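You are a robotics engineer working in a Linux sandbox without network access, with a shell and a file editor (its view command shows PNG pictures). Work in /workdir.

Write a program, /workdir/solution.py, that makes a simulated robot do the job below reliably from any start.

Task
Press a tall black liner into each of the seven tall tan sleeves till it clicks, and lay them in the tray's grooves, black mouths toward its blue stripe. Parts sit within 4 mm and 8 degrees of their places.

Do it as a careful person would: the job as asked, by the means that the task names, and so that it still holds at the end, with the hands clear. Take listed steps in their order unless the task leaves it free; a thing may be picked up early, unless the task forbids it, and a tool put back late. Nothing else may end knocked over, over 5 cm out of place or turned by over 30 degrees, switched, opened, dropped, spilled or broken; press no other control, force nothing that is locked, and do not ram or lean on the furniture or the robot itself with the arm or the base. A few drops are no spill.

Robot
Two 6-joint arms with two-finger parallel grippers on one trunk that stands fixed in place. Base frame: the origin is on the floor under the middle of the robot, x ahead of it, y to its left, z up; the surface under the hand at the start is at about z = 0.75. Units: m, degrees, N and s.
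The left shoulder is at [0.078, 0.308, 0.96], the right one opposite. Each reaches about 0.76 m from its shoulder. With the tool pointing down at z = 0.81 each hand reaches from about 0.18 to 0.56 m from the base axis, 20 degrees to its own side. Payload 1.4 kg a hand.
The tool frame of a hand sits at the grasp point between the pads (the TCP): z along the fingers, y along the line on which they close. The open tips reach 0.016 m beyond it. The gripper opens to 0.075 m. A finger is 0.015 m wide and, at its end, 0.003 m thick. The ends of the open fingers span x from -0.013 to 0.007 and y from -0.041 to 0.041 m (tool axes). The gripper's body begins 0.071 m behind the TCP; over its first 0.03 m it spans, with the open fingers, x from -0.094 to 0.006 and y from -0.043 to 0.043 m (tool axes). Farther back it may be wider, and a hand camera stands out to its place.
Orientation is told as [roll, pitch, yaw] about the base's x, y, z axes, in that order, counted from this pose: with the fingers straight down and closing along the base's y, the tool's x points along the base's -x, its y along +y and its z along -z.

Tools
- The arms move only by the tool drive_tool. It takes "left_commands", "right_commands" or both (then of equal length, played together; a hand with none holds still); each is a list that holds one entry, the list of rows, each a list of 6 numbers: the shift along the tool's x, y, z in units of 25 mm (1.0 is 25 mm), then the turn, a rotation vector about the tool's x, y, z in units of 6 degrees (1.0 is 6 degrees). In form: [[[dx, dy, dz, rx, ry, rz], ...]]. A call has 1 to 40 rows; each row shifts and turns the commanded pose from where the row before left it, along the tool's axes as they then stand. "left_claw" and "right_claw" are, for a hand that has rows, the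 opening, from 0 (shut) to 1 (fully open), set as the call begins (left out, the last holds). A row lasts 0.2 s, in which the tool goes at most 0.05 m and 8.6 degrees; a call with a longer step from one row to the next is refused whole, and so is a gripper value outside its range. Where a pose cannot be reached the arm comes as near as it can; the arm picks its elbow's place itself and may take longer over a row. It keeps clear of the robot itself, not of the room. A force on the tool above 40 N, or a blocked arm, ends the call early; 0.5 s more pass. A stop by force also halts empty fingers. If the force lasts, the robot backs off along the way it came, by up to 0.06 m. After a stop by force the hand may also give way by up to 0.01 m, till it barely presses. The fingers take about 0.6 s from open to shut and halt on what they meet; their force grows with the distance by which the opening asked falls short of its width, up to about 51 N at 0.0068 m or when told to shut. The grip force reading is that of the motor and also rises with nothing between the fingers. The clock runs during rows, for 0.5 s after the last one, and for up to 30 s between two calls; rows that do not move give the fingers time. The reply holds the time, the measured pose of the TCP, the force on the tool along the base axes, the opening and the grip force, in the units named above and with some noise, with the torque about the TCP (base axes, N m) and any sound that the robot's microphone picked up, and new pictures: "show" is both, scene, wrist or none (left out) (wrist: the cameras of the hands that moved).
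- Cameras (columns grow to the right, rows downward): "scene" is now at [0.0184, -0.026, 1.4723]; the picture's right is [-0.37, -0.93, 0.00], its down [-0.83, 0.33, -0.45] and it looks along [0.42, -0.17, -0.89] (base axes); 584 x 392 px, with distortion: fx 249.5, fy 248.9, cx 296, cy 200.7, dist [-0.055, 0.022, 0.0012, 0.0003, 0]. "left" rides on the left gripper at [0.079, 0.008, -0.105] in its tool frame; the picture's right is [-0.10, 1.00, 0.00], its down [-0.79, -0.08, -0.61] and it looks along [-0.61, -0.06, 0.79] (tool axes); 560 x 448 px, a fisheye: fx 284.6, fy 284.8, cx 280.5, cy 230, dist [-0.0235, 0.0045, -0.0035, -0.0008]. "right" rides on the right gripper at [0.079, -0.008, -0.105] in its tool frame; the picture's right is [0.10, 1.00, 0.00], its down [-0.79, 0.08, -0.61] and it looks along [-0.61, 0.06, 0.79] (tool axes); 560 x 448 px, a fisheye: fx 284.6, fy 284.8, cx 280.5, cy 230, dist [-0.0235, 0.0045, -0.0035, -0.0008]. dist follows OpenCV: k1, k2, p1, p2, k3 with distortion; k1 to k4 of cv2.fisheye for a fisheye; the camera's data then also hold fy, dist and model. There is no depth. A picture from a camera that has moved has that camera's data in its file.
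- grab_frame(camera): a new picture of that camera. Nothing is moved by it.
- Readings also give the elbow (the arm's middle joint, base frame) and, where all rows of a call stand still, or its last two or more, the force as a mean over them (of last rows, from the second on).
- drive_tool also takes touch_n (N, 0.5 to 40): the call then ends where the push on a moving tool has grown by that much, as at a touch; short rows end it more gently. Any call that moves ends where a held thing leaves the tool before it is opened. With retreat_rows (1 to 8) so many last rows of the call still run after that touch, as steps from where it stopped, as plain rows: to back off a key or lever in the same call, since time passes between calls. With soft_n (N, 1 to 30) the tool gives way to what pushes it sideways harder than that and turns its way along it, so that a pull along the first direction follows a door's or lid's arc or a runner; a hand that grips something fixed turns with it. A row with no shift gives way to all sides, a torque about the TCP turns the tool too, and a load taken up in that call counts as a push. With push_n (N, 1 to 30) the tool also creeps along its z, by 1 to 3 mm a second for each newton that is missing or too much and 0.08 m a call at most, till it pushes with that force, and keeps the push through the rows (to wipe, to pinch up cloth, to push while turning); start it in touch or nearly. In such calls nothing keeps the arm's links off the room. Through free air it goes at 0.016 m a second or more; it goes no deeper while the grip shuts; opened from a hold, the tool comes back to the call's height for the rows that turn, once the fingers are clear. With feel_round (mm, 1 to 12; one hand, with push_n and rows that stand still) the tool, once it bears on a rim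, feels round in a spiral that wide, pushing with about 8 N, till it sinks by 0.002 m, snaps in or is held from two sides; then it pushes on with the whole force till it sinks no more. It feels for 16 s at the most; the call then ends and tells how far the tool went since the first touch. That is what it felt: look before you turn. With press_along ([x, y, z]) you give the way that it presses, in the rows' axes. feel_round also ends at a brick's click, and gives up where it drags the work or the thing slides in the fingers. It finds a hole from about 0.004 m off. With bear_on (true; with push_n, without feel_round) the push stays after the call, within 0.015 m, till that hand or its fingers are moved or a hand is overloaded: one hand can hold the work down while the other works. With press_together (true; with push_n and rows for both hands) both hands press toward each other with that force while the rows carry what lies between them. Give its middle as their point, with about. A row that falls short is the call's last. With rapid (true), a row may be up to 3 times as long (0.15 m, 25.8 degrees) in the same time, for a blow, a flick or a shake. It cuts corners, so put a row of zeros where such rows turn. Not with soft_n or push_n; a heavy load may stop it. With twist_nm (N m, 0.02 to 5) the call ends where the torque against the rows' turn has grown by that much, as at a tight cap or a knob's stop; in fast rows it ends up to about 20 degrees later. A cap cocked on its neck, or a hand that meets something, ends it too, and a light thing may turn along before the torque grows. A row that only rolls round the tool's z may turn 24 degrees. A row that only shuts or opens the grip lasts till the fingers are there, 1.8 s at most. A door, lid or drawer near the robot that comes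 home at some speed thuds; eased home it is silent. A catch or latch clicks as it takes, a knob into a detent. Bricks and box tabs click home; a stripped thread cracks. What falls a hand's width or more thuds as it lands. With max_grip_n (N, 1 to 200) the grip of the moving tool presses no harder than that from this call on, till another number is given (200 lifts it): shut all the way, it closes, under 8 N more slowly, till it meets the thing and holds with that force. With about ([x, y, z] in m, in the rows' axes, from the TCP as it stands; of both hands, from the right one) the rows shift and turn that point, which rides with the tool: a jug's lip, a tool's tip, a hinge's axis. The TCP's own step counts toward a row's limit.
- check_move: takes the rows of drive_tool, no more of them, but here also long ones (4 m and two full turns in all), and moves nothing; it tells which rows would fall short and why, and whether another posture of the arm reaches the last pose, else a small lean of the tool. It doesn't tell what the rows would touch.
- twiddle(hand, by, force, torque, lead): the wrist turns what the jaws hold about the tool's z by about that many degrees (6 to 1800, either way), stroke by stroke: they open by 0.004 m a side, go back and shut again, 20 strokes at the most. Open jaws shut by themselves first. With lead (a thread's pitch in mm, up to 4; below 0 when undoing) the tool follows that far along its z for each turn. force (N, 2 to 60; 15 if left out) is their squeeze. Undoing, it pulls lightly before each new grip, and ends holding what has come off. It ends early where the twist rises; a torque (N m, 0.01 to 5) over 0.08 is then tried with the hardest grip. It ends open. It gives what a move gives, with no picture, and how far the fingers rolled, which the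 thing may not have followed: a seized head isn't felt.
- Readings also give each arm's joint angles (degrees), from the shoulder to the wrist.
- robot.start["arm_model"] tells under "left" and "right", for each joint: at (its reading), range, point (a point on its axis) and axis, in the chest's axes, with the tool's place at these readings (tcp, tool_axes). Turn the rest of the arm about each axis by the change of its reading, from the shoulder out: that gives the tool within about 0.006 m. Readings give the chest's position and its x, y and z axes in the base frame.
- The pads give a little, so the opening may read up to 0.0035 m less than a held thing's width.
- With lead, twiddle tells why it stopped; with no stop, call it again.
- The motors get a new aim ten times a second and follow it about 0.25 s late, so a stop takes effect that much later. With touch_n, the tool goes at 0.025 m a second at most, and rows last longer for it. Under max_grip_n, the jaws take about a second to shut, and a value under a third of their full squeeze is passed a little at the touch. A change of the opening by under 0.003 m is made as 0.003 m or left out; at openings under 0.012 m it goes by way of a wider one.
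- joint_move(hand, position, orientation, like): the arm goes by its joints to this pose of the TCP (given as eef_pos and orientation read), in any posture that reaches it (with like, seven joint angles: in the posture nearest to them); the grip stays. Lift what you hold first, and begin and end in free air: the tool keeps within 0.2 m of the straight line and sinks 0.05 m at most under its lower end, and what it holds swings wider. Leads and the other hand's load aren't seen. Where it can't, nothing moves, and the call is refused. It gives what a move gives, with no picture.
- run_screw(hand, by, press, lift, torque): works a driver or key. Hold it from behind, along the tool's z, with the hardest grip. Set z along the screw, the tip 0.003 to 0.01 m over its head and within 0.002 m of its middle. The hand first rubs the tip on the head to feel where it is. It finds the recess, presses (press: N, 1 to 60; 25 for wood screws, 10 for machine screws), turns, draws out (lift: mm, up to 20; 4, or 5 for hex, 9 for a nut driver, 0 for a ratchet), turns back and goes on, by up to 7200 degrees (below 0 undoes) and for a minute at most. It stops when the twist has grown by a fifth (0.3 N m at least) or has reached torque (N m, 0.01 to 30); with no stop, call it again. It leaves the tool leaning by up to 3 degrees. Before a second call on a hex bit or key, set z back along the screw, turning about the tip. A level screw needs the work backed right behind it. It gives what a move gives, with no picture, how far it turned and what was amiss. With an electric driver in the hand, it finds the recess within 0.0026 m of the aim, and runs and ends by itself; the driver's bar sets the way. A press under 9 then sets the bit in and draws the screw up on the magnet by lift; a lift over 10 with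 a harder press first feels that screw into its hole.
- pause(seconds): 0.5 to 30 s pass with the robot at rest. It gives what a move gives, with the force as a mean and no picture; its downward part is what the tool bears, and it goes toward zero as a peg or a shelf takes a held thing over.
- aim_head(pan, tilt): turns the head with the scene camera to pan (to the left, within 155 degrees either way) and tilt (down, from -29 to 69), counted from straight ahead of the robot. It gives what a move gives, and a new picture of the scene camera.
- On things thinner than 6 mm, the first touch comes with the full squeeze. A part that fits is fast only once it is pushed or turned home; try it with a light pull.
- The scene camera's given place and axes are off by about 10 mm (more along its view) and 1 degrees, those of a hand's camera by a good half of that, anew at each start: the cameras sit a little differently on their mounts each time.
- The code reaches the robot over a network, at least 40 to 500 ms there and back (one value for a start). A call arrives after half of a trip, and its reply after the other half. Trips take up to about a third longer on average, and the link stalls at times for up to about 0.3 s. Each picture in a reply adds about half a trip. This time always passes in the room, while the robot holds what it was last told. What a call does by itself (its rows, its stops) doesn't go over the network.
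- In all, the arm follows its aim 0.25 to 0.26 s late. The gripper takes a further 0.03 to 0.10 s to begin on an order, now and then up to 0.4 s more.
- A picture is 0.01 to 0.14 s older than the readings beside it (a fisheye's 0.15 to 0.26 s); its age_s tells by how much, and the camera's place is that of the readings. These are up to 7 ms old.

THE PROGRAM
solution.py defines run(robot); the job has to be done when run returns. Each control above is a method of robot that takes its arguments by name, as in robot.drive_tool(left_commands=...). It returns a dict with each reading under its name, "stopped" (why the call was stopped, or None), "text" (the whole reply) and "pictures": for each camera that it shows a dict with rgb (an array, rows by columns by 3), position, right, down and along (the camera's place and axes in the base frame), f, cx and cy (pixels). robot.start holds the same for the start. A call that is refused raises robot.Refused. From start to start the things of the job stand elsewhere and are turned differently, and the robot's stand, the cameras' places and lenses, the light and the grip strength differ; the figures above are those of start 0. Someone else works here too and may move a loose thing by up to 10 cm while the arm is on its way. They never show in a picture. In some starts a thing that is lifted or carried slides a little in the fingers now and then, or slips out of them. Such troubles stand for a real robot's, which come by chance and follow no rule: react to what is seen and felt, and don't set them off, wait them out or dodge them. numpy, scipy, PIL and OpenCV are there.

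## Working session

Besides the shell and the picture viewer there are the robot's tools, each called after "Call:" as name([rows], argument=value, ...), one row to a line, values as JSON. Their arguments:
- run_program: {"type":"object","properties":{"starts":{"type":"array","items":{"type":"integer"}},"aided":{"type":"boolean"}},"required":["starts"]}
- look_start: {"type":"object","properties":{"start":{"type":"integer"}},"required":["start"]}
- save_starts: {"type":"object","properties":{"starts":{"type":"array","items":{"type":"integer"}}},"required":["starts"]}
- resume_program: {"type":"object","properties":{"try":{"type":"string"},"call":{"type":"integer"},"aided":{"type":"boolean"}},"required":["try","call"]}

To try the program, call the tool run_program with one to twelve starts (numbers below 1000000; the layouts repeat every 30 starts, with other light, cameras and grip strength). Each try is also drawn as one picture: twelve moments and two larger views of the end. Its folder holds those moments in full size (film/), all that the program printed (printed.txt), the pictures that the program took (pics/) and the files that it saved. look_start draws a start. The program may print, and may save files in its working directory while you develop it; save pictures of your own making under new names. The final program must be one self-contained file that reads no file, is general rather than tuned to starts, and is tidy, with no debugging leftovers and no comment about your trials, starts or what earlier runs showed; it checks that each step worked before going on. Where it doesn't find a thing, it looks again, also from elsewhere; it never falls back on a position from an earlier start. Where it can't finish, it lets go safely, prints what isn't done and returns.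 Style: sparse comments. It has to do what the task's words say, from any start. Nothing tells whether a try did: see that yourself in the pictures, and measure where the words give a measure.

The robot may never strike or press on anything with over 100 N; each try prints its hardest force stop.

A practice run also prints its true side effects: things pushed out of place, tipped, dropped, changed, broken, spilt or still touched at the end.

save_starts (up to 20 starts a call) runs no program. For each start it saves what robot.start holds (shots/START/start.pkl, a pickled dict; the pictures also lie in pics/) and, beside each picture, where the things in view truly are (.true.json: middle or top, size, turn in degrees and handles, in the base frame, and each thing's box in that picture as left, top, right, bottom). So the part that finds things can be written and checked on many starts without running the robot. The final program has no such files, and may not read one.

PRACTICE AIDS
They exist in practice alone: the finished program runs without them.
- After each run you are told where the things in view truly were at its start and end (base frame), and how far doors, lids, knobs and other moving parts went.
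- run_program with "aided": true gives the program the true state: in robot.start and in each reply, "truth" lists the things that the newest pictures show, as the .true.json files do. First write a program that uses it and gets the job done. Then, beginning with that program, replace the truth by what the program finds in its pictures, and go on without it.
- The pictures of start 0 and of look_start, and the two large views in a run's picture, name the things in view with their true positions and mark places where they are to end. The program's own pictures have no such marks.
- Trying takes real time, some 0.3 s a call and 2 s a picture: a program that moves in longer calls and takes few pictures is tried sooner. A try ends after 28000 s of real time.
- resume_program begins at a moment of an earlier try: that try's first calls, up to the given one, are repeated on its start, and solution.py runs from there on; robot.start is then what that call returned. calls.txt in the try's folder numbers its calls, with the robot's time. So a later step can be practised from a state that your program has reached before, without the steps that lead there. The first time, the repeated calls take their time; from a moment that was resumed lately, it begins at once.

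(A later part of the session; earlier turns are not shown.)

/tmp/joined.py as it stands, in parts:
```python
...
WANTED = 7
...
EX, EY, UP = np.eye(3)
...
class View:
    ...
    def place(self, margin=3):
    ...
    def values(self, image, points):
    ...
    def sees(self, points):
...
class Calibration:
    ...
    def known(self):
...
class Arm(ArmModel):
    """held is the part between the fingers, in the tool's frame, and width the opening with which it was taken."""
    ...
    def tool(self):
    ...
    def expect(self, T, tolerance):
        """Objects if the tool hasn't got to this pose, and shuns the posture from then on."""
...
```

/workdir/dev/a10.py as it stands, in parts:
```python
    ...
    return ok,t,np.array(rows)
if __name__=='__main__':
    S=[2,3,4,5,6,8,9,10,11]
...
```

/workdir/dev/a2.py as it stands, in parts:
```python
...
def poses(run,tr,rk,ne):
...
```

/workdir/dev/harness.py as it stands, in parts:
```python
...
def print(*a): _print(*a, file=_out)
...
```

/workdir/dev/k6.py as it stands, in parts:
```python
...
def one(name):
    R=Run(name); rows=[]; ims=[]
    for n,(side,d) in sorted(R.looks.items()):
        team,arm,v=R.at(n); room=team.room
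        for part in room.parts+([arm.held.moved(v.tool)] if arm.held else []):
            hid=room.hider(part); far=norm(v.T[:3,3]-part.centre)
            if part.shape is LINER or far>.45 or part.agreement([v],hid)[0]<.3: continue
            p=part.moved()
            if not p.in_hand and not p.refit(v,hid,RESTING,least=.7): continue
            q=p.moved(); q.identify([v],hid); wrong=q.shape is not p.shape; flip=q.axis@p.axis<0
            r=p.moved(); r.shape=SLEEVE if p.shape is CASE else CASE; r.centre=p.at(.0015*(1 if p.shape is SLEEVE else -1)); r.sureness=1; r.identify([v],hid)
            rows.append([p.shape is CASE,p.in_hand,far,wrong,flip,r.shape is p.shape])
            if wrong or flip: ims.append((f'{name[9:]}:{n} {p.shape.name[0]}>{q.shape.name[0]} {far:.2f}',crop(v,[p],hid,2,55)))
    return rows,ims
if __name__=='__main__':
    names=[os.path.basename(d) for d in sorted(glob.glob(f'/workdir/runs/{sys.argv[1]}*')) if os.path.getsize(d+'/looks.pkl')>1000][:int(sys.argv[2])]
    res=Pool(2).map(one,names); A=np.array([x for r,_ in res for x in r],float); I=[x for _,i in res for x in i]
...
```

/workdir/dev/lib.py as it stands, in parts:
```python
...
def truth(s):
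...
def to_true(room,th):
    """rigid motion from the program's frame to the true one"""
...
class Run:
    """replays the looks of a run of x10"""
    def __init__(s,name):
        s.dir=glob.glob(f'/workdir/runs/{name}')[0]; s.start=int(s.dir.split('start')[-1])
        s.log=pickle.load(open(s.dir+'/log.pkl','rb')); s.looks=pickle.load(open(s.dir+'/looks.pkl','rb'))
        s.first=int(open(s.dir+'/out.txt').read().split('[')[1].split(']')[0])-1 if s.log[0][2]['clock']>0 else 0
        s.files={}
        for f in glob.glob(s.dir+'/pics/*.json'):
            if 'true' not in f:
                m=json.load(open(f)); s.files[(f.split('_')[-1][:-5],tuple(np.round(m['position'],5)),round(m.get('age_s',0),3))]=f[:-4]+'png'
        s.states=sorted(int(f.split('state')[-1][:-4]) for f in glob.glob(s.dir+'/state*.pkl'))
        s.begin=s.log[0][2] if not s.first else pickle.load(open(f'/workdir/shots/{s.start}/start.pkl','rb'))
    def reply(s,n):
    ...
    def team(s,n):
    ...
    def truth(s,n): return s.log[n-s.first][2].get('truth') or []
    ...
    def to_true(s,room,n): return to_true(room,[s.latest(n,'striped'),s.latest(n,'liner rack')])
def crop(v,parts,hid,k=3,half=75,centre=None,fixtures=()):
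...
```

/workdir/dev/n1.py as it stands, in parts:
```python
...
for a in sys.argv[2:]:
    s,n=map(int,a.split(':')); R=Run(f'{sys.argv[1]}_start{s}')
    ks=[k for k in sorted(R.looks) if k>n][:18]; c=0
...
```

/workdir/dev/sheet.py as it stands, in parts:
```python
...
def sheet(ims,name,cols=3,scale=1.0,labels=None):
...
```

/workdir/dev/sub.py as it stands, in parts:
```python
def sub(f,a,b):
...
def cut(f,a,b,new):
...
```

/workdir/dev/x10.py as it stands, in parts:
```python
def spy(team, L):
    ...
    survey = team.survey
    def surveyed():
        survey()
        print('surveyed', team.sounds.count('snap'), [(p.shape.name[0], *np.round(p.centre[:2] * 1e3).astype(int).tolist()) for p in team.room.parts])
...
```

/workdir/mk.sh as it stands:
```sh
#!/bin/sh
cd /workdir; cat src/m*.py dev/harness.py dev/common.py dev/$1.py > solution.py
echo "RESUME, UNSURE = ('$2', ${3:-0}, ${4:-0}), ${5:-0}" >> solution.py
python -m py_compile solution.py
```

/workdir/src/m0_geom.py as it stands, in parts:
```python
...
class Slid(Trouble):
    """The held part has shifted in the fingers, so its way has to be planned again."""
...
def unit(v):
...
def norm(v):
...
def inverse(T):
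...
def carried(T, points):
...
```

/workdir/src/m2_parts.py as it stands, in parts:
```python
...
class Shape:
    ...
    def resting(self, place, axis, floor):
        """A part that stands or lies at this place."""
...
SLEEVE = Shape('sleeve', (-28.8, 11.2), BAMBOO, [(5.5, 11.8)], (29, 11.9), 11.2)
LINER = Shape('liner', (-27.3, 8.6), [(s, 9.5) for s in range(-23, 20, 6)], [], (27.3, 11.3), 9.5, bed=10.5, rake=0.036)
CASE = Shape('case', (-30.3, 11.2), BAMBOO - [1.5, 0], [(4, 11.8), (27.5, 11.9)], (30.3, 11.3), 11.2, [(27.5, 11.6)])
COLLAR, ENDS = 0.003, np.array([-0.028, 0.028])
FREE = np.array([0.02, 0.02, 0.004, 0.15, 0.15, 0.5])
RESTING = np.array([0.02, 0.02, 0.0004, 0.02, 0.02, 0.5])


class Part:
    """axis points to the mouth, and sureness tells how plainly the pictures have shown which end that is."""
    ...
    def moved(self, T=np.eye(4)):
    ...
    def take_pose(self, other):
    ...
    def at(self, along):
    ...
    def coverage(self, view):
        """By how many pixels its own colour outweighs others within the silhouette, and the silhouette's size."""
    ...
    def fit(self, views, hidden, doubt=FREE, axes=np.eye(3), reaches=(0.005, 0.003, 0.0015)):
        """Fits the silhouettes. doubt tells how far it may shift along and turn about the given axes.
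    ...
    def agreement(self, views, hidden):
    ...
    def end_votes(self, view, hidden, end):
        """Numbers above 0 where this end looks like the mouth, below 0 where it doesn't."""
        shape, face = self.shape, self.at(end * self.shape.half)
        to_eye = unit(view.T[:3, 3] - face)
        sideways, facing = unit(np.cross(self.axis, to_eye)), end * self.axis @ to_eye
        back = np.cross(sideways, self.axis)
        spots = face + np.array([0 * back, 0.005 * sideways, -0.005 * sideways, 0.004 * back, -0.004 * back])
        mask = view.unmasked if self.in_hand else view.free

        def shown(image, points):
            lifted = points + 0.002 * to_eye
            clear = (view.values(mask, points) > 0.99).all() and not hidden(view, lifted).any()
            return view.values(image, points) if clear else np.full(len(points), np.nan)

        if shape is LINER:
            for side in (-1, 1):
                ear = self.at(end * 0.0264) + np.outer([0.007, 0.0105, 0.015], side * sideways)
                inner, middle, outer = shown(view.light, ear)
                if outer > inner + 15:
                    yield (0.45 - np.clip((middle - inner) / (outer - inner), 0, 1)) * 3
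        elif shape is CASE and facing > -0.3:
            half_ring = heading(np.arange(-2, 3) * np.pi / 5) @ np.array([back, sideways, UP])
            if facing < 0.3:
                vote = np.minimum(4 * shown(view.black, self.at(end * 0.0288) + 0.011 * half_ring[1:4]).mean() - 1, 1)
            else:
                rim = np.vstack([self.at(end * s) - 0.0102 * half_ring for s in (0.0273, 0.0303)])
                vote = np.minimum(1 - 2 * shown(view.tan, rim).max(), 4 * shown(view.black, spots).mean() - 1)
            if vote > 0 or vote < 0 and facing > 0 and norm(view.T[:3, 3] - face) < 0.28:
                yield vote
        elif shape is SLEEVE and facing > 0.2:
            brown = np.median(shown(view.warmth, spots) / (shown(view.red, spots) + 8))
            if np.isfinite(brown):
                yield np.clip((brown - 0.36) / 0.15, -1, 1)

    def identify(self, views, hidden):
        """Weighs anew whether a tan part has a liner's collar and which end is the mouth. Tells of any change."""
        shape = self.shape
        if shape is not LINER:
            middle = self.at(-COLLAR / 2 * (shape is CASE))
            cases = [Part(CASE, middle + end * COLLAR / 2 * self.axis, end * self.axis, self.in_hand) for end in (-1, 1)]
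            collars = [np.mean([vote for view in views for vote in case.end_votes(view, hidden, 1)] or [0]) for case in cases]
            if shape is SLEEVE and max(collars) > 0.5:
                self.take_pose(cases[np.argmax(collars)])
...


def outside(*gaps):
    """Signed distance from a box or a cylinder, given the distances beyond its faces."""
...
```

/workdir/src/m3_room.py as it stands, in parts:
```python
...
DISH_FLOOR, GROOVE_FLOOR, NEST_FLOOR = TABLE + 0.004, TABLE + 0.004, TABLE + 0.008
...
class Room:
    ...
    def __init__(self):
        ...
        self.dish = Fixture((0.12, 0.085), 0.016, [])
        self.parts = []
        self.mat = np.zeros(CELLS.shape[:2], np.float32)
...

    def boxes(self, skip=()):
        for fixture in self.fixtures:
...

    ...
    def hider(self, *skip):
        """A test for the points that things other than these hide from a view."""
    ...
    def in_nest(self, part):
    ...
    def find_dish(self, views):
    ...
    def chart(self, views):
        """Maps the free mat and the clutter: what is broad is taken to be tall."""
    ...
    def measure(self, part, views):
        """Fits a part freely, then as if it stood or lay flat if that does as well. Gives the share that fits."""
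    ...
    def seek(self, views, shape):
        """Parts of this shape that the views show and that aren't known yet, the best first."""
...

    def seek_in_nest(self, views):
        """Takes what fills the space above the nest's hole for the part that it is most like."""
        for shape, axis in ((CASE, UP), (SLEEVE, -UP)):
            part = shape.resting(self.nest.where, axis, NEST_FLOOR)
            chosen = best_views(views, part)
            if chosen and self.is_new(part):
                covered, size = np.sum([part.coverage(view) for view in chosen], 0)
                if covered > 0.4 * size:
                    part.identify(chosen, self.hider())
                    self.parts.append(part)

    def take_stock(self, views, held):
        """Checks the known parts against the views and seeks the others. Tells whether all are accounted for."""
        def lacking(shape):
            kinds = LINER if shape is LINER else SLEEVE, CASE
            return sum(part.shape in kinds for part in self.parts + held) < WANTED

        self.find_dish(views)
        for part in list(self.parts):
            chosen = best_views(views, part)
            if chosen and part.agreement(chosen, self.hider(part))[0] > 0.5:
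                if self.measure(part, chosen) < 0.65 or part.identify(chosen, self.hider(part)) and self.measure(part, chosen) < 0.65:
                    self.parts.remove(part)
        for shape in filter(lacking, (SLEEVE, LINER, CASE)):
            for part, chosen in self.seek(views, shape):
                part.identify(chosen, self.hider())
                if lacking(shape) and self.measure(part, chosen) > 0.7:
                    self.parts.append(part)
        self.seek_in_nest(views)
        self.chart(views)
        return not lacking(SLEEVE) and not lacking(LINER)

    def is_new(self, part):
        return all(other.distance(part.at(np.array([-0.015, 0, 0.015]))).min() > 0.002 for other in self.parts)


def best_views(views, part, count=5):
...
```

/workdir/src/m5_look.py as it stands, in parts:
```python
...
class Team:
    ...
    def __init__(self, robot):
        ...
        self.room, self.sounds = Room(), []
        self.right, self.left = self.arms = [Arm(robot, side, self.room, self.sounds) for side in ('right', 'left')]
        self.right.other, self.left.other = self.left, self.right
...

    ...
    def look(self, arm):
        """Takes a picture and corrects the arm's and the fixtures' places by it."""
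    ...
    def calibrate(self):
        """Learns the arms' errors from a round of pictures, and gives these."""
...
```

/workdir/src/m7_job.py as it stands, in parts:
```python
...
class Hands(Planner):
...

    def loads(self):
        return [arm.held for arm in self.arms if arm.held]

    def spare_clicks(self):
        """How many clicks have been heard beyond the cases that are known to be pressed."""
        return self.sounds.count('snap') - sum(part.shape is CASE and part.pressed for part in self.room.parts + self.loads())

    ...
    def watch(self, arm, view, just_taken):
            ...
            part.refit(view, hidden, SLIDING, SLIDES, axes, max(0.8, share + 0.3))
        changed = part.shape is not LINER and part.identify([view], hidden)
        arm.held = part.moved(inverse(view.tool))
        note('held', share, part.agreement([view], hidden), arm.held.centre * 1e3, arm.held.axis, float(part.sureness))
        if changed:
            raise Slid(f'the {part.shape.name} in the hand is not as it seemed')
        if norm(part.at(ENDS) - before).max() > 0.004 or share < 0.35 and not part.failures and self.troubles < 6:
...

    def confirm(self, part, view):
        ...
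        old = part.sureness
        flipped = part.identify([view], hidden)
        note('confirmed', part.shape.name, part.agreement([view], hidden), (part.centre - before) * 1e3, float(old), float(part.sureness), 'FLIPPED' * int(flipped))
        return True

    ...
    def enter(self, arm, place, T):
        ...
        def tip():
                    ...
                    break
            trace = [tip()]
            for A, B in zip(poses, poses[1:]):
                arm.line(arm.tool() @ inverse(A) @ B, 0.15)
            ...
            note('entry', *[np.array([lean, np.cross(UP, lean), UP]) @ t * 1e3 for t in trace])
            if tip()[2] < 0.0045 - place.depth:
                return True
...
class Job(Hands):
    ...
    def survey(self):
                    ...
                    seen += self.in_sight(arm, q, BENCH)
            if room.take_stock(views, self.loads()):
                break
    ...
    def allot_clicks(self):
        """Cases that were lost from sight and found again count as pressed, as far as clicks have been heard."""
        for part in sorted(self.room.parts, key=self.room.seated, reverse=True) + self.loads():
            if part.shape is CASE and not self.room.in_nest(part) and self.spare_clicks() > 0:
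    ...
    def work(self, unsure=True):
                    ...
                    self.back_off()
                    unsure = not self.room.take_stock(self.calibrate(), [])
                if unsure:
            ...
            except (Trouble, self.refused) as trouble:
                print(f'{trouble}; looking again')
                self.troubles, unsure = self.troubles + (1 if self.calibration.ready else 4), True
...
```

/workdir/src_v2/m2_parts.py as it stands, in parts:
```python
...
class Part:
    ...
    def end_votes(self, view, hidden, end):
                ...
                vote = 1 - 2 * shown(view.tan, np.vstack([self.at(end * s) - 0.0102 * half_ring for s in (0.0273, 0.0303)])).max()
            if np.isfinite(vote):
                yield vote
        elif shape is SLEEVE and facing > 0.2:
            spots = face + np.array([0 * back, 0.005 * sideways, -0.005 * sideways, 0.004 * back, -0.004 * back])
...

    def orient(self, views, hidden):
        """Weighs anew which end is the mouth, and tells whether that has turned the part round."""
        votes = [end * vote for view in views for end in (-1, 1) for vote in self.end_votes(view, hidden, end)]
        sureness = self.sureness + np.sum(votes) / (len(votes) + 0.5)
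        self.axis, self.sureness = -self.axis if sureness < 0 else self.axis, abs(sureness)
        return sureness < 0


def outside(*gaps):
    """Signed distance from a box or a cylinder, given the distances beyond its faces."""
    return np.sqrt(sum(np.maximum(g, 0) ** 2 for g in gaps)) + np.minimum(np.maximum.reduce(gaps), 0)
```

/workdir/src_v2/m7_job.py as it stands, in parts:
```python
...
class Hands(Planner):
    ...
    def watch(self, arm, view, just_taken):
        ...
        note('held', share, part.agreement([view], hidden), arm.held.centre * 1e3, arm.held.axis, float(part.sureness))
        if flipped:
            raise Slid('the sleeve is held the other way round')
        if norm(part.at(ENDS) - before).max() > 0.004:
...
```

View /workdir/view/a.png

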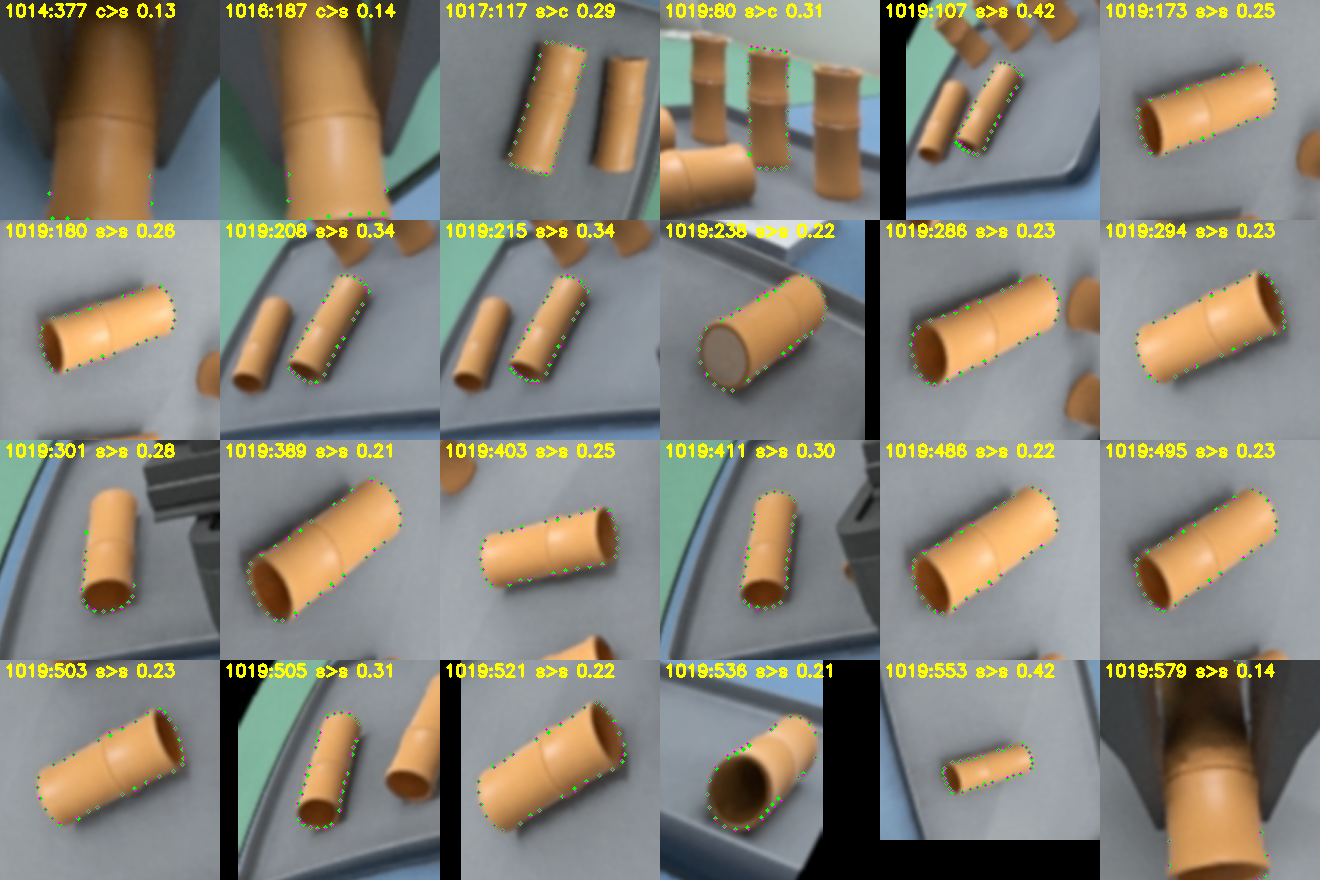

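```bash
cd /workdir/dev; cat > _e.py <<'E'
from sub import *
f='m2_parts.py'
cut(f,'    def identify(self','def outside','''    def orient(self, views, hidden):
        """Weighs anew which end is the mouth, and tells whether that has turned the part round."""
        votes = [end * vote for view in views for end in (-1, 1) for vote in self.end_votes(view, hidden, end)]
        sureness = self.sureness + np.sum(votes) / (len(votes) + 0.5)
        self.axis, self.sureness = -self.axis if sureness < 0 else self.axis, abs(sureness)
        return sureness < 0

    def recast(self, views, hidden):
        """Makes a sleeve a case if it shows a liner's collar, and a case a sleeve if it plainly has none."""
        middle = self.at(-COLLAR / 2 * (self.shape is CASE))
        cases = [Part(CASE, middle + end * COLLAR / 2 * self.axis, end * self.axis) for end in (-1, 1)]
        collars = [np.mean([vote for view in views for vote in case.end_votes(view, hidden, 1)] or [0]) for case in cases]
        if self.shape is SLEEVE and max(collars) > 0.3:
            self.take_pose(cases[np.argmax(collars)])
            self.shape, self.sureness = CASE, max(collars)
        elif self.shape is CASE and collars[0] < 0.3 and collars[1] < -0.5:
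            self.shape, self.centre, self.sureness = SLEEVE, middle, 0


''')
sub(f,'''            if vote > 0 or vote < 0 and facing > 0 and norm(view.T[:3, 3] - face) < 0.28:
                yield vote
''','''            if np.isfinite(vote):
                yield vote if facing > 0 and norm(view.T[:3, 3] - face) < 0.28 else max(vote, 0)
''')
sub(f,'''                yield np.clip((brown - 0.36) / 0.15, -1, 1)''','''                yield np.clip(max((brown - 0.36) / 0.15, 5 * np.median(shown(view.black, spots)) - 4), -1, 1)''')
f='m3_room.py'
sub(f,"self.parts = []","self.parts, self.arms = [], []")
sub(f,'''    def boxes(self, skip=()):''','''    def everything(self):
        return self.parts + [arm.held for arm in self.arms if arm.held]

    def lacking(self, shape):
        """Whether there can be one more part of this shape than are known."""
        count = [part.shape for part in self.everything()].count
        return count(CASE) + max(count(SLEEVE) * (shape is not LINER), count(LINER) * (shape is not SLEEVE)) < WANTED

    def boxes(self, skip=()):''')
cut(f,'    def seek_in_nest','    def is_new','''    def seek_in_nest(self, views):
        """Whatever stands in the nest is entered, even if no outline fits it."""
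        for part in (SLEEVE.resting(self.nest.where, UP, NEST_FLOOR), CASE.resting(self.nest.where, UP, NEST_FLOOR),
                     SLEEVE.resting(self.nest.where, -UP, NEST_FLOOR)):
            chosen = best_views(views, part)
            if chosen and self.is_new(part):
                covered, size = np.sum([part.coverage(view) for view in chosen], 0)
                if covered > 0.4 * size:
                    part.orient(chosen, self.hider())
                    self.parts.append(part)

    def recast(self, part, views):
        if (part.shape is SLEEVE and self.lacking(LINER)) or (part.shape is CASE and not part.pressed):
            part.recast(views, self.hider(part))

    def take_stock(self, views):
        """Checks the known parts against the views and seeks the others. Tells whether all are accounted for."""
        self.find_dish(views)
        for part in list(self.parts):
            chosen = best_views(views, part)
            if chosen and part.agreement(chosen, self.hider(part))[0] > 0.5:
                if self.measure(part, chosen) < 0.65 or part.orient(chosen, self.hider(part)):
                    self.parts.remove(part)
        for shape in filter(self.lacking, (SLEEVE, LINER, CASE)):
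            for part, chosen in self.seek(views, shape):
                part.orient(chosen, self.hider())
                if self.lacking(shape) and self.measure(part, chosen) > 0.7:
                    self.parts.append(part)
        self.seek_in_nest(views)
        for part in self.parts:
            self.recast(part, best_views(views, part))
        self.chart(views)
        return not self.lacking(SLEEVE) and not self.lacking(LINER)

''')
sub('m5_look.py',"self.right, self.left = self.arms = [Arm(robot, side, self.room, self.sounds) for side in ('right', 'left')]",
 "self.arms = self.room.arms = [Arm(robot, side, self.room, self.sounds) for side in ('right', 'left')]\n        self.right, self.left = self.arms")
f='m7_job.py'
sub(f,'''    def loads(self):
        return [arm.held for arm in self.arms if arm.held]

''','')
sub(f,"for part in self.room.parts + self.loads())","for part in self.room.everything())")
sub(f,"sorted(self.room.parts, key=self.room.seated, reverse=True) + self.loads():","sorted(self.room.everything(), key=self.room.seated, reverse=True):")
sub(f,"take_stock(views, self.loads())","take_stock(views)")
sub(f,"take_stock(self.calibrate(), [])","take_stock(self.calibrate())")
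sub(f,"changed = part.shape is not LINER and part.identify([view], hidden)","flipped = part.shape is not LINER and part.orient([view], hidden)")
sub(f,'''        if changed:
            raise Slid(f'the {part.shape.name} in the hand is not as it seemed')''','''        if flipped:
            raise Slid(f'the {part.shape.name} is held the other way round')''')
sub(f,"        flipped = part.identify([view], hidden)\n","        self.room.recast(part, [view])\n        flipped = part.orient([view], hidden)\n")
E
python _e.py; cat a10.py | head -40; cat > a11.py <<'E'
# replays every survey of aided runs with the present take_stock, from the beliefs of that time, against the truth
from lib import *
from multiprocessing import Pool
import os,re
def one(name):
    R=Run(name); out=[]; n=0; looks=[]; ims=[]
    for line in open(R.dir+'/out.txt'):
        m=re.match(r'\[(\d+)\] (\w+)',line)
        if m and m[2]=='look': looks.append(int(m[1]))
        elif m and m[2] not in('arrived',) or line.startswith('---') or 'looking again' in line: looks=[]
        if line.startswith('surveyed') and len(looks)>=6:
            ns=[k for k in looks if k in R.looks]; ns=ns[-(len(ns)//6*6):]; team=R.team(ns[0]); room=team.room; views=[]
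            for p in room.parts: p.pressed=p.shape is CASE and not room.in_nest(p)
            if len(sys.argv)>3: room.parts=[]
            t=time.time()
            for k in ns:
                arm=getattr(team,R.looks[k][0])
                for a in team.arms: a.reply=R.reply(k)
                views.append(team.look(arm))
                if len(views)%6==0:
                    ok=room.take_stock(views)
                    if ok: break
            th=[]
            for k in ns[:len(views)][::-1]:
                th+=[t for t in R.truth(k) if 'tall' in t['name'] and not any(u['name']==t['name'] and norm(np.subtract(u['centre'],t['centre']))<.004 for u in th)]
            T=R.to_true(room,ns[-1]); S=[t for t in th if 'sleeve' in t['name']]; Ls=[t for t in th if 'liner' in t['name']]
            near=lambda t,l: any(norm(np.subtract(t['centre'],u['centre']))<.009 for u in l)
            want=[('c' if near(t,Ls) else 's',t) for t in S]+[('l',t) for t in Ls if not near(t,S)]
            bad=[]; ps=[p.moved(T) for p in room.parts]; held=[a.held.moved(a.tool()).centre for a in team.arms if a.held]
            for kind,t in want:
                if t['centre'][2]>.83: continue
                p=min(ps,key=lambda p:norm(p.centre-t['centre']),default=None)
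                if p is None or norm(p.centre-t['centre'])>.012: bad.append(f"miss {kind}{np.round(np.array(t['centre'])*1e3).astype(int).tolist()}")
                elif p.shape.name[0]!=kind: bad.append(f"{kind} as {p.shape.name[0]}{np.round(np.array(t['centre'])*1e3).astype(int).tolist()}")
            out.append((name[9:],ns[0],len(views),ok,bad))
    return out
if __name__=='__main__':
    names=[os.path.basename(d) for d in sorted(glob.glob(f'/workdir/runs/{sys.argv[1]}*'))][:int(sys.argv[2])]
    A=[x for r in Pool(2).map(one,names,1) for x in r]
    print(len(A),'surveys;',sum(not a[3] for a in A),'incomplete;',sum(bool(a[4]) for a in A),'wrong')
    for a in A:
        if a[4] or not a[3]: print(*a)
E
time OMP_NUM_THREADS=1 python a11.py 031 10
```

```text
# survey against truth, all saved layouts, in parallel
from lib import *
from multiprocessing import Pool
def one(s):
    team,views,th=survey_of(f'023_start{s}'); room=team.room; room.parts=[]
    t=time.process_time(); ok=room.take_stock(views,None); t=time.process_time()-t
    T=to_true(room,th); rows=[]
    for p in room.parts:
        q=p.moved(T); u=min([u for u in th if 'tall' in u['name'] and ('liner' in u['name'])==(p.shape is LINER)],key=lambda u:norm(q.centre-u['centre']))
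        ch=best_views(views,p); hid=room.hider(p)
        # single views, freely along the ray
        depth=[]
        for v in ch[:3]:
            r=p.moved(np.eye(4)); iv,sh=r.fit([v],hid,np.array([.02,.02,.02,.03,.03,.03]),reaches=(.002,.0015))
            if iv>.8: depth.append((r.centre-p.centre)@unit(v.T[:3,3]-p.centre)/norm(v.T[:3,3]-p.centre)*100)
        want=u['yaw']+(180 if p.shape is LINER else -90)
        ang=(np.degrees(np.arctan2(q.axis[1],q.axis[0]))-want+90)%180-90 if u['tilt']>45 else 0
        rows.append([s,(p.shape is LINER)*2+(not p.stands()),*((q.centre-u['centre'])*1e3),ang,p.agreement(ch,hid)[1],p.sureness,np.mean(depth) if depth else np.nan])
    return ok,t,np.array(rows)
if __name__=='__main__':
    S=[2,3,4,5,6,8,9,10,11]
    R=Pool(5).map(one,S)
    print([r[0] for r in R],[round(r[1],1) for r in R])
    A=np.vstack([r[2] for r in R]); A=A[A[:,0]!=8]
    for k,n in((0,'standing sleeve'),(1,'lying sleeve'),(3,'lying liner')):
        B=A[A[:,1]==k]; print(n,len(B),'rms',np.sqrt((B[:,2:6]**2).mean(0)),'max',np.abs(B[:,2:6]).max(0),'share',fmt(B[:,6].mean()),fmt(B[:,6].min()),'sure',fmt(B[:,7].min()),'nearer %',fmt(np.nanmean(B[:,8])),fmt(np.nanstd(B[:,8])))
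105 surveys; 17 incomplete; 16 wrong
2001 529 18 False ['miss c[479, 5, 789]']
2005 570 18 False ['c as s[296, 138, 770]']
2005 723 18 False ['c as s[296, 139, 770]', 'c as s[286, 269, 766]', 'miss c[480, 60, 787]']
2005 744 18 False ['c as s[296, 139, 770]', 'c as s[286, 269, 766]']
2005 765 18 False ['c as s[296, 139, 770]', 'c as s[286, 269, 766]', 'c as s[481, 12, 773]']
2005 796 18 False ['c as s[286, 269, 766]', 'c as s[481, 11, 773]']
2022 270 18 False ['c as s[406, -99, 762]']
2022 391 18 False ['c as s[406, -99, 762]']
2022 544 18 False ['miss c[396, -97, 762]', 's as c[420, -63, 762]', 'miss s[454, -98, 780]', 'miss l[241, -73, 761]']
2022 579 18 False ['c as s[396, -97, 762]']
2022 816 18 False ['c as s[394, -99, 762]']
2022 839 18 False ['c as s[394, -99, 762]', 'c as s[473, -55, 779]']
2022 946 18 False ['c as s[469, -45, 774]']
2022 1192 18 False []
2022 1225 18 False ['c as s[471, -45, 774]', 'c as s[433, -47, 762]']
2033 923 18 False ['c as s[430, -40, 790]']
2033 948 18 False []
2033 1253 6 True ['s as c[286, 25, 766]', 's as c[286, -63, 766]', 's as c[286, -20, 766]']
real	3m32.702s
user	6m8.461s
sys	0m6.537s
```

```bash
cd /workdir/dev; cat > a12.py <<'E'
# crops of the best views of a place in the survey that begins at a call: s:call:x:y:z
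from lib import *
ims=[];L=[]
for a in sys.argv[2:]:
    s,n,x,y,z=map(int,a.split(':')); R=Run(f'{sys.argv[1]}_start{s}'); ns=[k for k in sorted(R.looks) if k>=n][:18]
    team=R.team(ns[0]); room=team.room; views=[]
    for p in room.parts: p.pressed=p.shape is CASE and not room.in_nest(p)
    for k in ns:
        for arm in team.arms: arm.reply=R.reply(k)
        views.append(team.look(getattr(team,R.looks[k][0])))
    room.take_stock(views); c=carried(inverse(R.to_true(room,n)),np.array([[x,y,z]])/1e3)[0]
    p=min(room.parts,key=lambda p:norm(p.centre-c))
    if norm(p.centre-c)>.015: p=Part(SLEEVE,c,UP)
    ch=best_views(views,p); hid=room.hider(p)
    for v in ch:
        cases=[Part(CASE,p.at(e*.0015),e*p.axis) for e in(-1,1)]
        ims.append(crop(v,[p],hid,3,42)); L.append(f'{norm(v.T[:3,3]-c):.2f} '+' '.join(str(np.round(list(k.end_votes(v,hid,1)),1)) for k in cases))
    ims+=[np.zeros((252,252,3),np.uint8)]*(5-len(ch)); L+=['']*(5-len(ch))
sheet(ims,'a',5,1,L)
E
OMP_NUM_THREADS=1 python a12.py 031 2005:570:296:138:770 2005:744:286:269:766 2022:270:406:-99:762 2022:946:469:-45:774 2001:529:479:5:789
```

```text
(no output)
```

View /workdir/view/a.png

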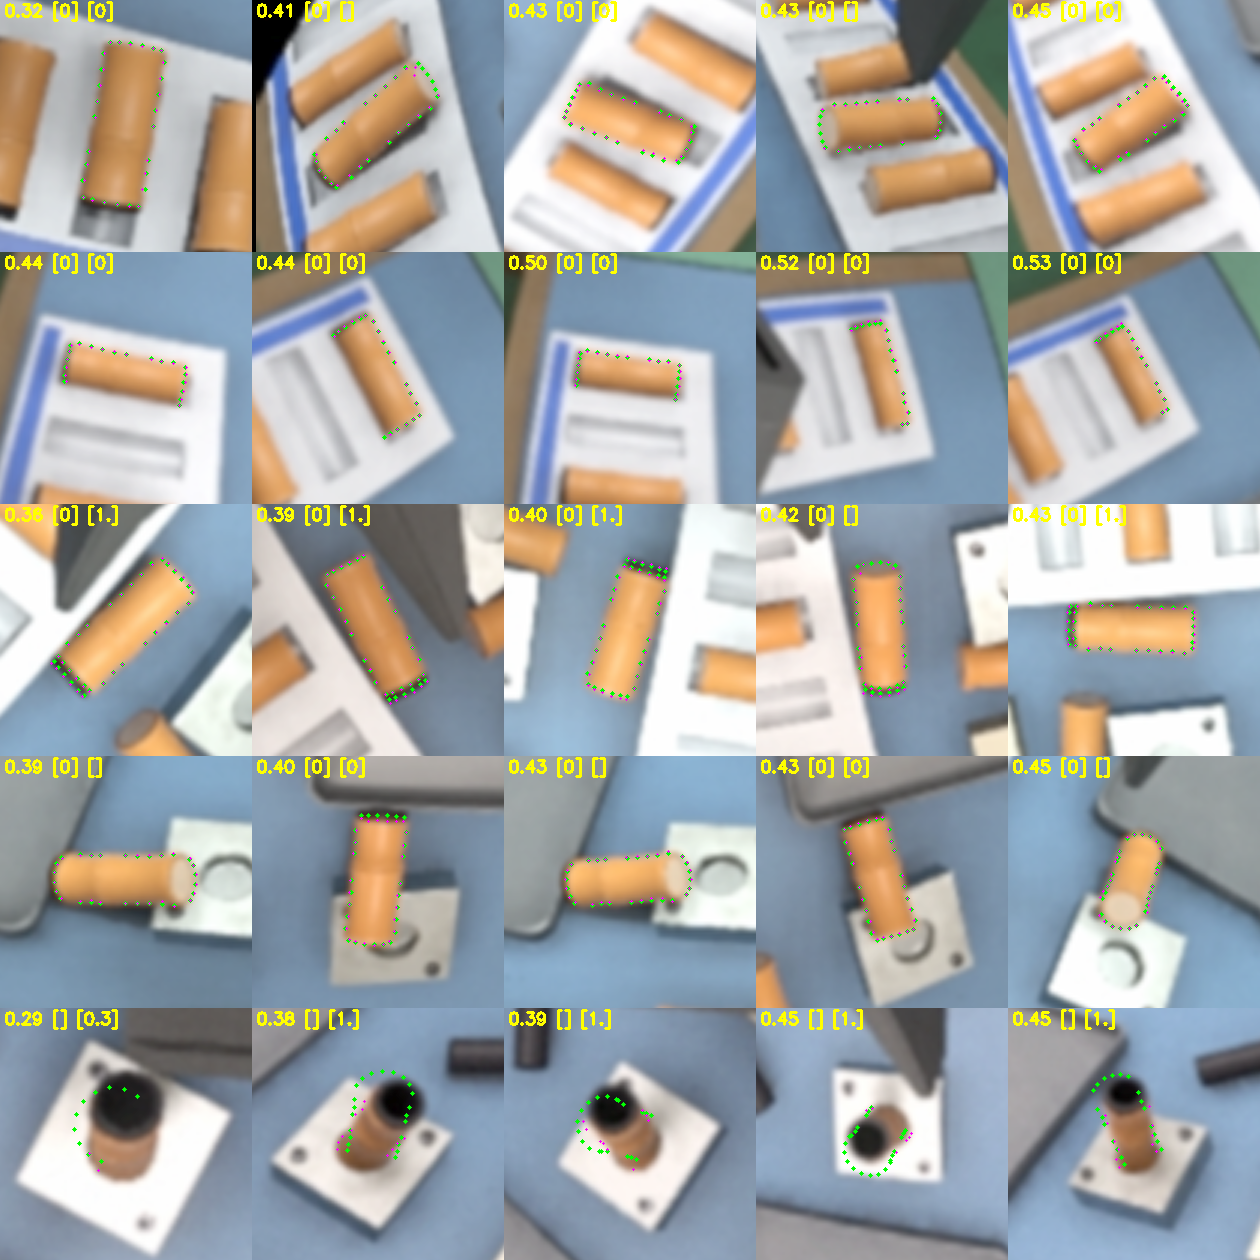

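```bash
cd /workdir/dev; cat > a13.py <<'E'
from lib import *
for a in sys.argv[2:]:
    s,n=map(int,a.split(':')); R=Run(f'{sys.argv[1]}_start{s}'); ns=[k for k in sorted(R.looks) if k>=n][:18]
    team=R.team(ns[0]); room=team.room; views=[]
    for p in room.parts: p.pressed=p.shape is CASE and not room.in_nest(p)
    P=lambda: [(p.shape.name[0],*np.round(p.centre*1e3).astype(int).tolist()) for p in room.everything()]
    print(a,room.nest.where,P())
    for k in ns:
        for arm in team.arms: arm.reply=R.reply(k)
        views.append(team.look(getattr(team,R.looks[k][0])))
        if len(views)%6==0: print(room.take_stock(views),room.nest.where*1e3,P())
E
OMP_NUM_THREADS=1 python a13.py 031 2022:270 2001:529; grep -v '] look\|] down\|] closed' ../runs/031_start2001/out.txt | awk '/^\[(4[7-9][0-9])\]/{p=1} /^\[5[7-9][0-9]\]/{p=0} p' | cut -c1-150 | head -40
```

```text
2022:270 [ 0.48 -0.1  -3.15] [('s', 573, 51, 784), ('s', 583, 104, 783), ('s', 512, 148, 765), ('l', 325, -300, 760), ('l', 305, -355, 760), ('l', 237, -77, 760), ('l', 576, -230, 761), ('c', 341, 40, 766), ('c', 334, -91, 766)]
False [  475.24   -97.57 -3153.91] [('s', 573, 51, 783), ('s', 582, 105, 784), ('s', 512, 148, 766), ('l', 325, -300, 760), ('l', 305, -355, 760), ('l', 237, -77, 760), ('l', 577, -230, 760), ('c', 341, 41, 766), ('c', 333, -91, 766), ('s', 401, -105, 762), ('s', 464, -144, 762)]
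False [  475.24   -97.57 -3153.93] [('s', 573, 51, 784), ('s', 582, 105, 784), ('s', 512, 148, 766), ('l', 325, -300, 760), ('l', 305, -355, 760), ('l', 237, -77, 760), ('l', 576, -230, 761), ('c', 341, 41, 766), ('c', 333, -91, 766), ('s', 401, -105, 762), ('s', 464, -144, 762)]
False [  475.24   -97.56 -3153.93] [('s', 573, 52, 784), ('s', 582, 105, 783), ('s', 512, 148, 766), ('l', 325, -300, 760), ('l', 305, -355, 760), ('l', 237, -77, 760), ('l', 576, -230, 761), ('c', 341, 41, 766), ('c', 333, -91, 766), ('s', 401, -105, 762), ('s', 464, -144, 762)]
2001:529 [ 0.49  0.   -3.16] [('s', 487, 190, 766), ('l', 575, -22, 760), ('l', 562, -258, 760), ('c', 338, -35, 766), ('c', 329, 185, 766), ('c', 329, 229, 766), ('c', 330, 141, 766), ('s', -5, 0, 19)]
False [  485.55     4.09 -3161.52] [('s', 487, 191, 766), ('l', 575, -22, 760), ('l', 562, -258, 760), ('c', 338, -35, 766), ('c', 329, 185, 766), ('c', 329, 228, 766), ('c', 330, 141, 766), ('s', -5, 0, 19)]
False [  485.55     4.09 -3161.53] [('s', 488, 191, 766), ('l', 574, -22, 760), ('l', 562, -258, 760), ('c', 338, -35, 765), ('c', 329, 185, 766), ('c', 329, 229, 766), ('c', 331, 141, 766), ('s', -5, 0, 19)]
False [  485.55     4.09 -3161.53] [('s', 488, 191, 766), ('l', 575, -22, 760), ('l', 562, -257, 760), ('c', 338, -35, 765), ('c', 329, 185, 766), ('c', 329, 228, 766), ('c', 330, 141, 766), ('s', -5, 0, 19)]
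[470] INJECT drop liner at [0.4977, 0.0244, 0.8503]
the liner slipped out of the left hand; looking again
surveyed 4 [('s', 486, 190), ('s', 494, 254), ('l', 575, -22), ('l', 562, -257), ('c', 338, -35), ('c', 329, 185), ('c', 329, 229), ('c', 330, 141)]
--- step at call 497 clock 1384.8 cpu 62
[497] fetch 1.74 left sleeve [494.38, 253.85, 767.47] [-1.0, -0.05, 0.01] grip [-0.71, -0.0, -0.71] [9.76, 0.0, 17.25] 0.02 [-7.74, 29.81, 41.06, -21.
[498] confirmed sleeve [1.0, 1.0] [-1.1, -0.68, 0.15] 5.09 5.76 
[504] held 1.0 [0.59, 1.0] [-5.25, -0.0, 18.75] [0.71, 0.0, -0.7] 6.43
      truth sleeve [0.484, 0.26, 0.811] tilt 90 yaw -86.0
--- step at call 504 clock 1405.6 cpu 63
[504] deliver 0.49 [485.56, 4.1, 787.0] [0.0, 0.0, 1.0] [-16.05, 61.21, -17.22, 42.51, -45.8, -101.53]
[505] arrived [-6.1, 6.21, -28.17]
the left hand did not get where it was sent; looking again
surveyed 4 [('s', 487, 190), ('l', 575, -22), ('l', 562, -258), ('c', 338, -35), ('c', 329, 185), ('c', 329, 229), ('c', 330, 141)]
      truth sleeve [0.276, 0.402, 1.044] tilt 64 yaw -66.0
--- step at call 524 clock 1510.3 cpu 73
[524] deliver 1.43 [485.55, 4.1, 787.0] [0.0, 0.0, 1.0] [-15.94, 72.13, -39.83, 64.44, -46.15, -87.17]
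[526] arrived [-3.41, -9.86, -10.84]
the left hand did not get where it was sent; looking again
surveyed 4 [('s', 488, 191), ('l', 575, -22), ('l', 562, -257), ('c', 338, -35), ('c', 329, 185), ('c', 329, 228), ('c', 330, 141)]
      truth sleeve [0.479, 0.005, 0.789] tilt 13 yaw -126.0
      truth sleeve [0.275, 0.409, 1.04] tilt 65 yaw -66.0
      truth  liner [0.479, 0.003, 0.795] tilt 14 yaw -140.0
--- step at call 546 clock 1618.7 cpu 85
[546] deliver 1.65 [485.55, 4.09, 787.0] [0.0, 0.0, 1.0] [-51.29, 70.71, -37.42, 62.34, 44.88, 85.25]
[549] arrived [-1.71, -12.49, -6.95]
[549] held 0.85 [0.59, 0.85] [-5.25, -0.0, 18.75] [0.71, 0.0, -0.7] 7.09
[550] held 0.92 [0.59, 0.92] [-5.25, -0.0, 18.75] [0.71, 0.0, -0.7] 7.76
[557] entry [6.51, 12.64, 19.1] [6.58, 12.31, 18.7] [8.0, 11.79, 18.81] [-40.56, -58.84, -15.52] [-40.77, -58.78, -15.5]
[560] not confirmed [0.65, 0.0] [-2240.0, 2241.0]
the sleeve does not sit in the nest as it should; looking again
surveyed 4 [('s', 488, 190), ('l', 575, -22), ('l', 562, -258), ('c', 338, -35), ('c', 329, 185), ('c', 329, 229), ('c', 330, 140), ('s', 497, -63), (
      truth sleeve [0.453, -0.032, 0.762] tilt 90 yaw 90.0
      truth sleeve [0.493, -0.057, 0.779] tilt 0 yaw 128.0
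      truth  liner [0.447, -0.032, 0.761] tilt 90 yaw 91.0
--- step at call 585 clock 1770.2 cpu 96
```

```bash
cd /workdir/dev; cat >> a13.py <<'E'
    p=min(room.parts,key=lambda p:norm(p.centre[:2]-[.401,-.105])); ch=best_views(views,p); hid=room.hider(p)
    print(p.centre,p.axis,p.sureness,room.lacking(LINER))
    for v in ch:
        print([list(Part(CASE,p.at(e*.0015),e*p.axis).end_votes(v,hid,1)) for e in(-1,1)])
    sheet([crop(v,[p],hid,4,32) for v in ch],'a',5,1)
E
OMP_NUM_THREADS=1 python a13.py 031 2022:270 | tail -6
```

```text
[ 0.4  -0.11  0.76] [-0.16 -0.99 -0.02] 1.0848997 True
[[0], [np.float64(0.008253089951206993)]]
[[0], [0]]
[[0], [np.float64(0.9274582646126193)]]
[[0], []]
[[0], [0]]
```

View /workdir/view/a.png

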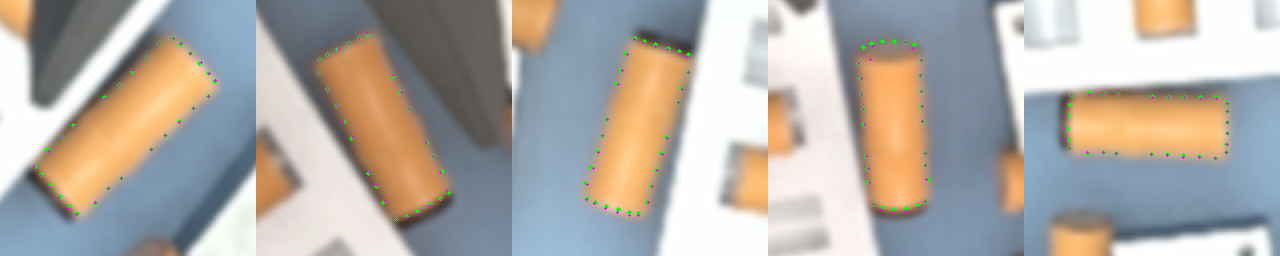

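```bash
cd /workdir/dev; cat > _e.py <<'E'
from sub import *
f='m2_parts.py'
sub(f,'''                vote = np.minimum(4 * shown(view.black, self.at(end * 0.0288) + 0.011 * half_ring[1:4]).mean() - 1, 1)
''','''                black = [shown(view.black, self.at(end * s) + 0.011 * half_ring[1:4]).mean() for s in (0.0288, 0.03)]
                vote = np.minimum(4 * np.max(black) - 1, 1)
''')
f='m3_room.py'
cut(f,'    def seek_in_nest','    def recast','''    def seek_in_nest(self, views):
        """Whatever fills the nest's hole is entered as the part that it is most like."""
        trials = [shape.resting(self.nest.where, axis, NEST_FLOOR) for shape, axis in ((SLEEVE, UP), (SLEEVE, -UP), (CASE, UP))]
        chosen, hole = best_views(views, trials[0]), trials[0].at(np.array([-0.017, -0.01]))
        filled = [view.values(view.either, hole).mean() for view in chosen if view.sees(hole).all()]
        if filled and np.mean(filled) > 0.5 and self.is_new(trials[0]):
            part = max(trials, key=lambda trial: trial.fit(chosen, self.hider(), LEANING)[1])
            part.orient(chosen, self.hider())
            self.parts.append(part)

''')
sub('m2_parts.py',"RESTING = np.array([0.02, 0.02, 0.0004, 0.02, 0.02, 0.5])\n","RESTING = np.array([0.02, 0.02, 0.0004, 0.02, 0.02, 0.5])\nLEANING = np.array([0.003, 0.003, 0.001, 0.1, 0.1, 0.5])\n")
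f='m7_job.py'
sub(f,'''            trace = [tip()]
''','''            arm.expect(poses[0], 0.006)
            trace = [tip()]
''')
sub(f,"if tip()[2] < 0.0045 - place.depth:","if tip()[2] < 0.0045 - place.depth and norm(tip()[:2]) < 0.008:")
E
python _e.py; grep -h '] entry' ../runs/02[67]*/out.txt ../runs/030*/out.txt | python -c "
import sys,re,numpy as np
A=np.array([[float(x) for x in re.findall(r'-?\d+\.\d+',l.split('entry')[1])] for l in sys.stdin]).reshape(-1,5,3)
print(len(A),np.percentile(np.linalg.norm(A[:,0]-[-4,0,5],axis=1),[50,90,99,100]),np.percentile(np.linalg.norm(A[:,-1,:2],axis=1),[50,90,99,100]))"; time OMP_NUM_THREADS=1 python a11.py 031 10
```

```text
474 [1.03537432 2.08976443 3.76644608 4.5760354 ] [ 1.29411526  2.45396412  7.58059019 13.37484579]
105 surveys; 9 incomplete; 11 wrong
2005 723 18 False ['c as s[286, 269, 766]']
2005 744 18 False ['c as s[296, 139, 770]', 'c as s[286, 269, 766]']
2005 765 18 False ['c as s[296, 139, 770]', 'c as s[286, 269, 766]', 'c as s[481, 12, 773]']
2005 796 18 False ['c as s[286, 269, 766]', 'c as s[481, 11, 773]']
2022 544 18 False ['miss c[396, -97, 762]', 's as c[420, -63, 762]', 'miss s[454, -98, 780]', 'miss l[241, -73, 761]']
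2022 579 12 True ['c as s[396, -97, 762]', 's as c[454, -98, 780]']
2022 946 18 False ['c as s[469, -45, 774]']
2022 1192 18 False []
2022 1225 12 True ['c as s[471, -45, 774]']
2033 649 6 True ['c as s[259, -307, 762]', 's as c[429, 218, 766]']
2033 923 18 False ['c as s[430, -40, 790]']
2033 948 18 False []
2033 1253 6 True ['s as c[286, 25, 766]', 's as c[286, -63, 766]', 's as c[286, -20, 766]']
real	2m38.608s
user	5m2.564s
sys	0m4.555s
```

```bash
cd /workdir/dev; cat > _e.py <<'E'
from sub import *
f='m2_parts.py'
sub(f,'''                black = [shown(view.black, self.at(end * s) + 0.011 * half_ring[1:4]).mean() for s in (0.0288, 0.03)]
                vote = np.minimum(4 * np.max(black) - 1, 1)
''','''                vote = np.minimum(4 * shown(view.black, self.at(end * 0.0288) + 0.011 * half_ring[1:4]).mean() - 1, 1)
''')
sub(f,"        elif shape is CASE and facing > -0.3:\n","        elif shape is CASE and facing > (-0.3 if near else 0.3):\n")
sub(f,"yield vote if facing > 0 and norm(view.T[:3, 3] - face) < 0.28 else max(vote, 0)","yield vote if near and facing > 0 else max(vote, 0)")
sub(f,"        to_eye = unit(view.T[:3, 3] - face)\n","        to_eye, near = unit(view.T[:3, 3] - face), norm(view.T[:3, 3] - face) < 0.28\n")
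sub('m3_room.py',"if (part.shape is SLEEVE and self.lacking(LINER)) or (part.shape is CASE and not part.pressed):","if part.shape is CASE or part.shape is SLEEVE and self.lacking(LINER):")
E
python _e.py; sed -i 's/q.identify(\[v\],hid)/(q.in_hand or q.recast([v],hid)); q.orient([v],hid)/; s/r.identify(\[v\],hid)/r.recast([v],hid)/' k6.py; sed -i "s/if wrong or flip:/if wrong or flip and '1019' not in name:/" k6.py; time OMP_NUM_THREADS=1 python k6.py 030 12;  OMP_NUM_THREADS=1 python a11.py 031 10
```

```text
sleeve rests 0 299 wrong 1.0 flips 5.0 mends 0.83
sleeve rests 0.2 1422 wrong 3.0 flips 61.0 mends 0.59
sleeve rests 0.3 1298 wrong 0.0 flips 16.0 mends 0.01
sleeve held 0 273 wrong 0.0 flips 11.0 mends 0.00
case rests 0 706 wrong 0.0 flips 0.0 mends 0.84
case rests 0.2 1458 wrong 0.0 flips 0.0 mends 0.36
case rests 0.3 1757 wrong 0.0 flips 0.0 mends 0.00
case held 0 453 wrong 0.0 flips 0.0 mends 0.00
105 surveys; 19 incomplete; 18 wrong
2005 570 18 False ['c as s[296, 138, 770]']
2005 689 18 False ['c as s[296, 139, 770]']
2005 723 18 False ['c as s[296, 139, 770]', 'c as s[286, 269, 766]']
2005 744 18 False ['c as s[296, 139, 770]', 'c as s[286, 269, 766]']
2005 765 18 False ['c as s[296, 139, 770]', 'c as s[286, 269, 766]', 'c as s[481, 12, 773]']
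2005 796 18 False ['c as s[296, 139, 770]', 'c as s[286, 269, 766]', 'c as s[481, 11, 773]']
2005 969 18 False ['c as s[286, 270, 766]']
2022 270 18 False ['c as s[406, -99, 762]']
2022 391 18 False ['c as s[406, -99, 762]']
2022 544 18 False ['miss c[396, -97, 762]', 's as c[420, -63, 762]', 'miss s[454, -98, 780]', 'miss l[241, -73, 761]']
2022 579 18 False ['c as s[396, -97, 762]']
2022 816 18 False ['c as s[394, -99, 762]']
2022 839 18 False ['c as s[394, -99, 762]', 'c as s[335, 47, 766]', 'c as s[473, -55, 779]']
2022 946 18 False ['c as s[469, -45, 774]']
2022 1192 18 False []
2022 1225 18 False ['c as s[471, -45, 774]', 'c as s[433, -47, 762]']
2033 923 18 False ['c as s[430, -40, 790]']
2033 948 18 False []
2033 1008 18 False ['c as s[531, -35, 762]']
2033 1253 6 True ['s as c[286, 25, 766]', 's as c[286, -63, 766]', 's as c[286, -20, 766]']
real	3m7.806s
user	4m58.722s
sys	0m3.267s
```

View /workdir/view/a.png

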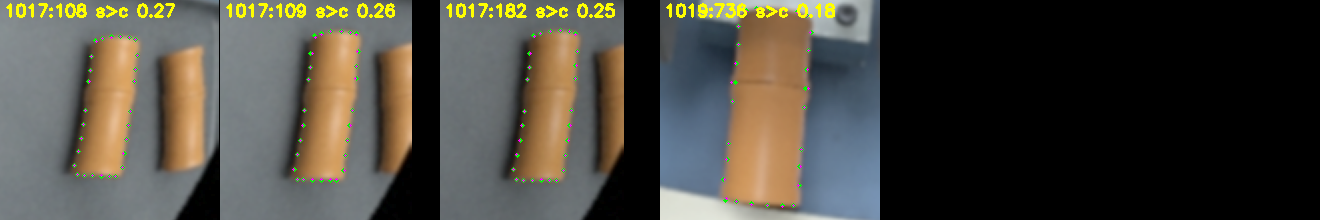

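```bash
cd /workdir; ./mk.sh x12 none 0 0 0
```

```text
(no output)
```

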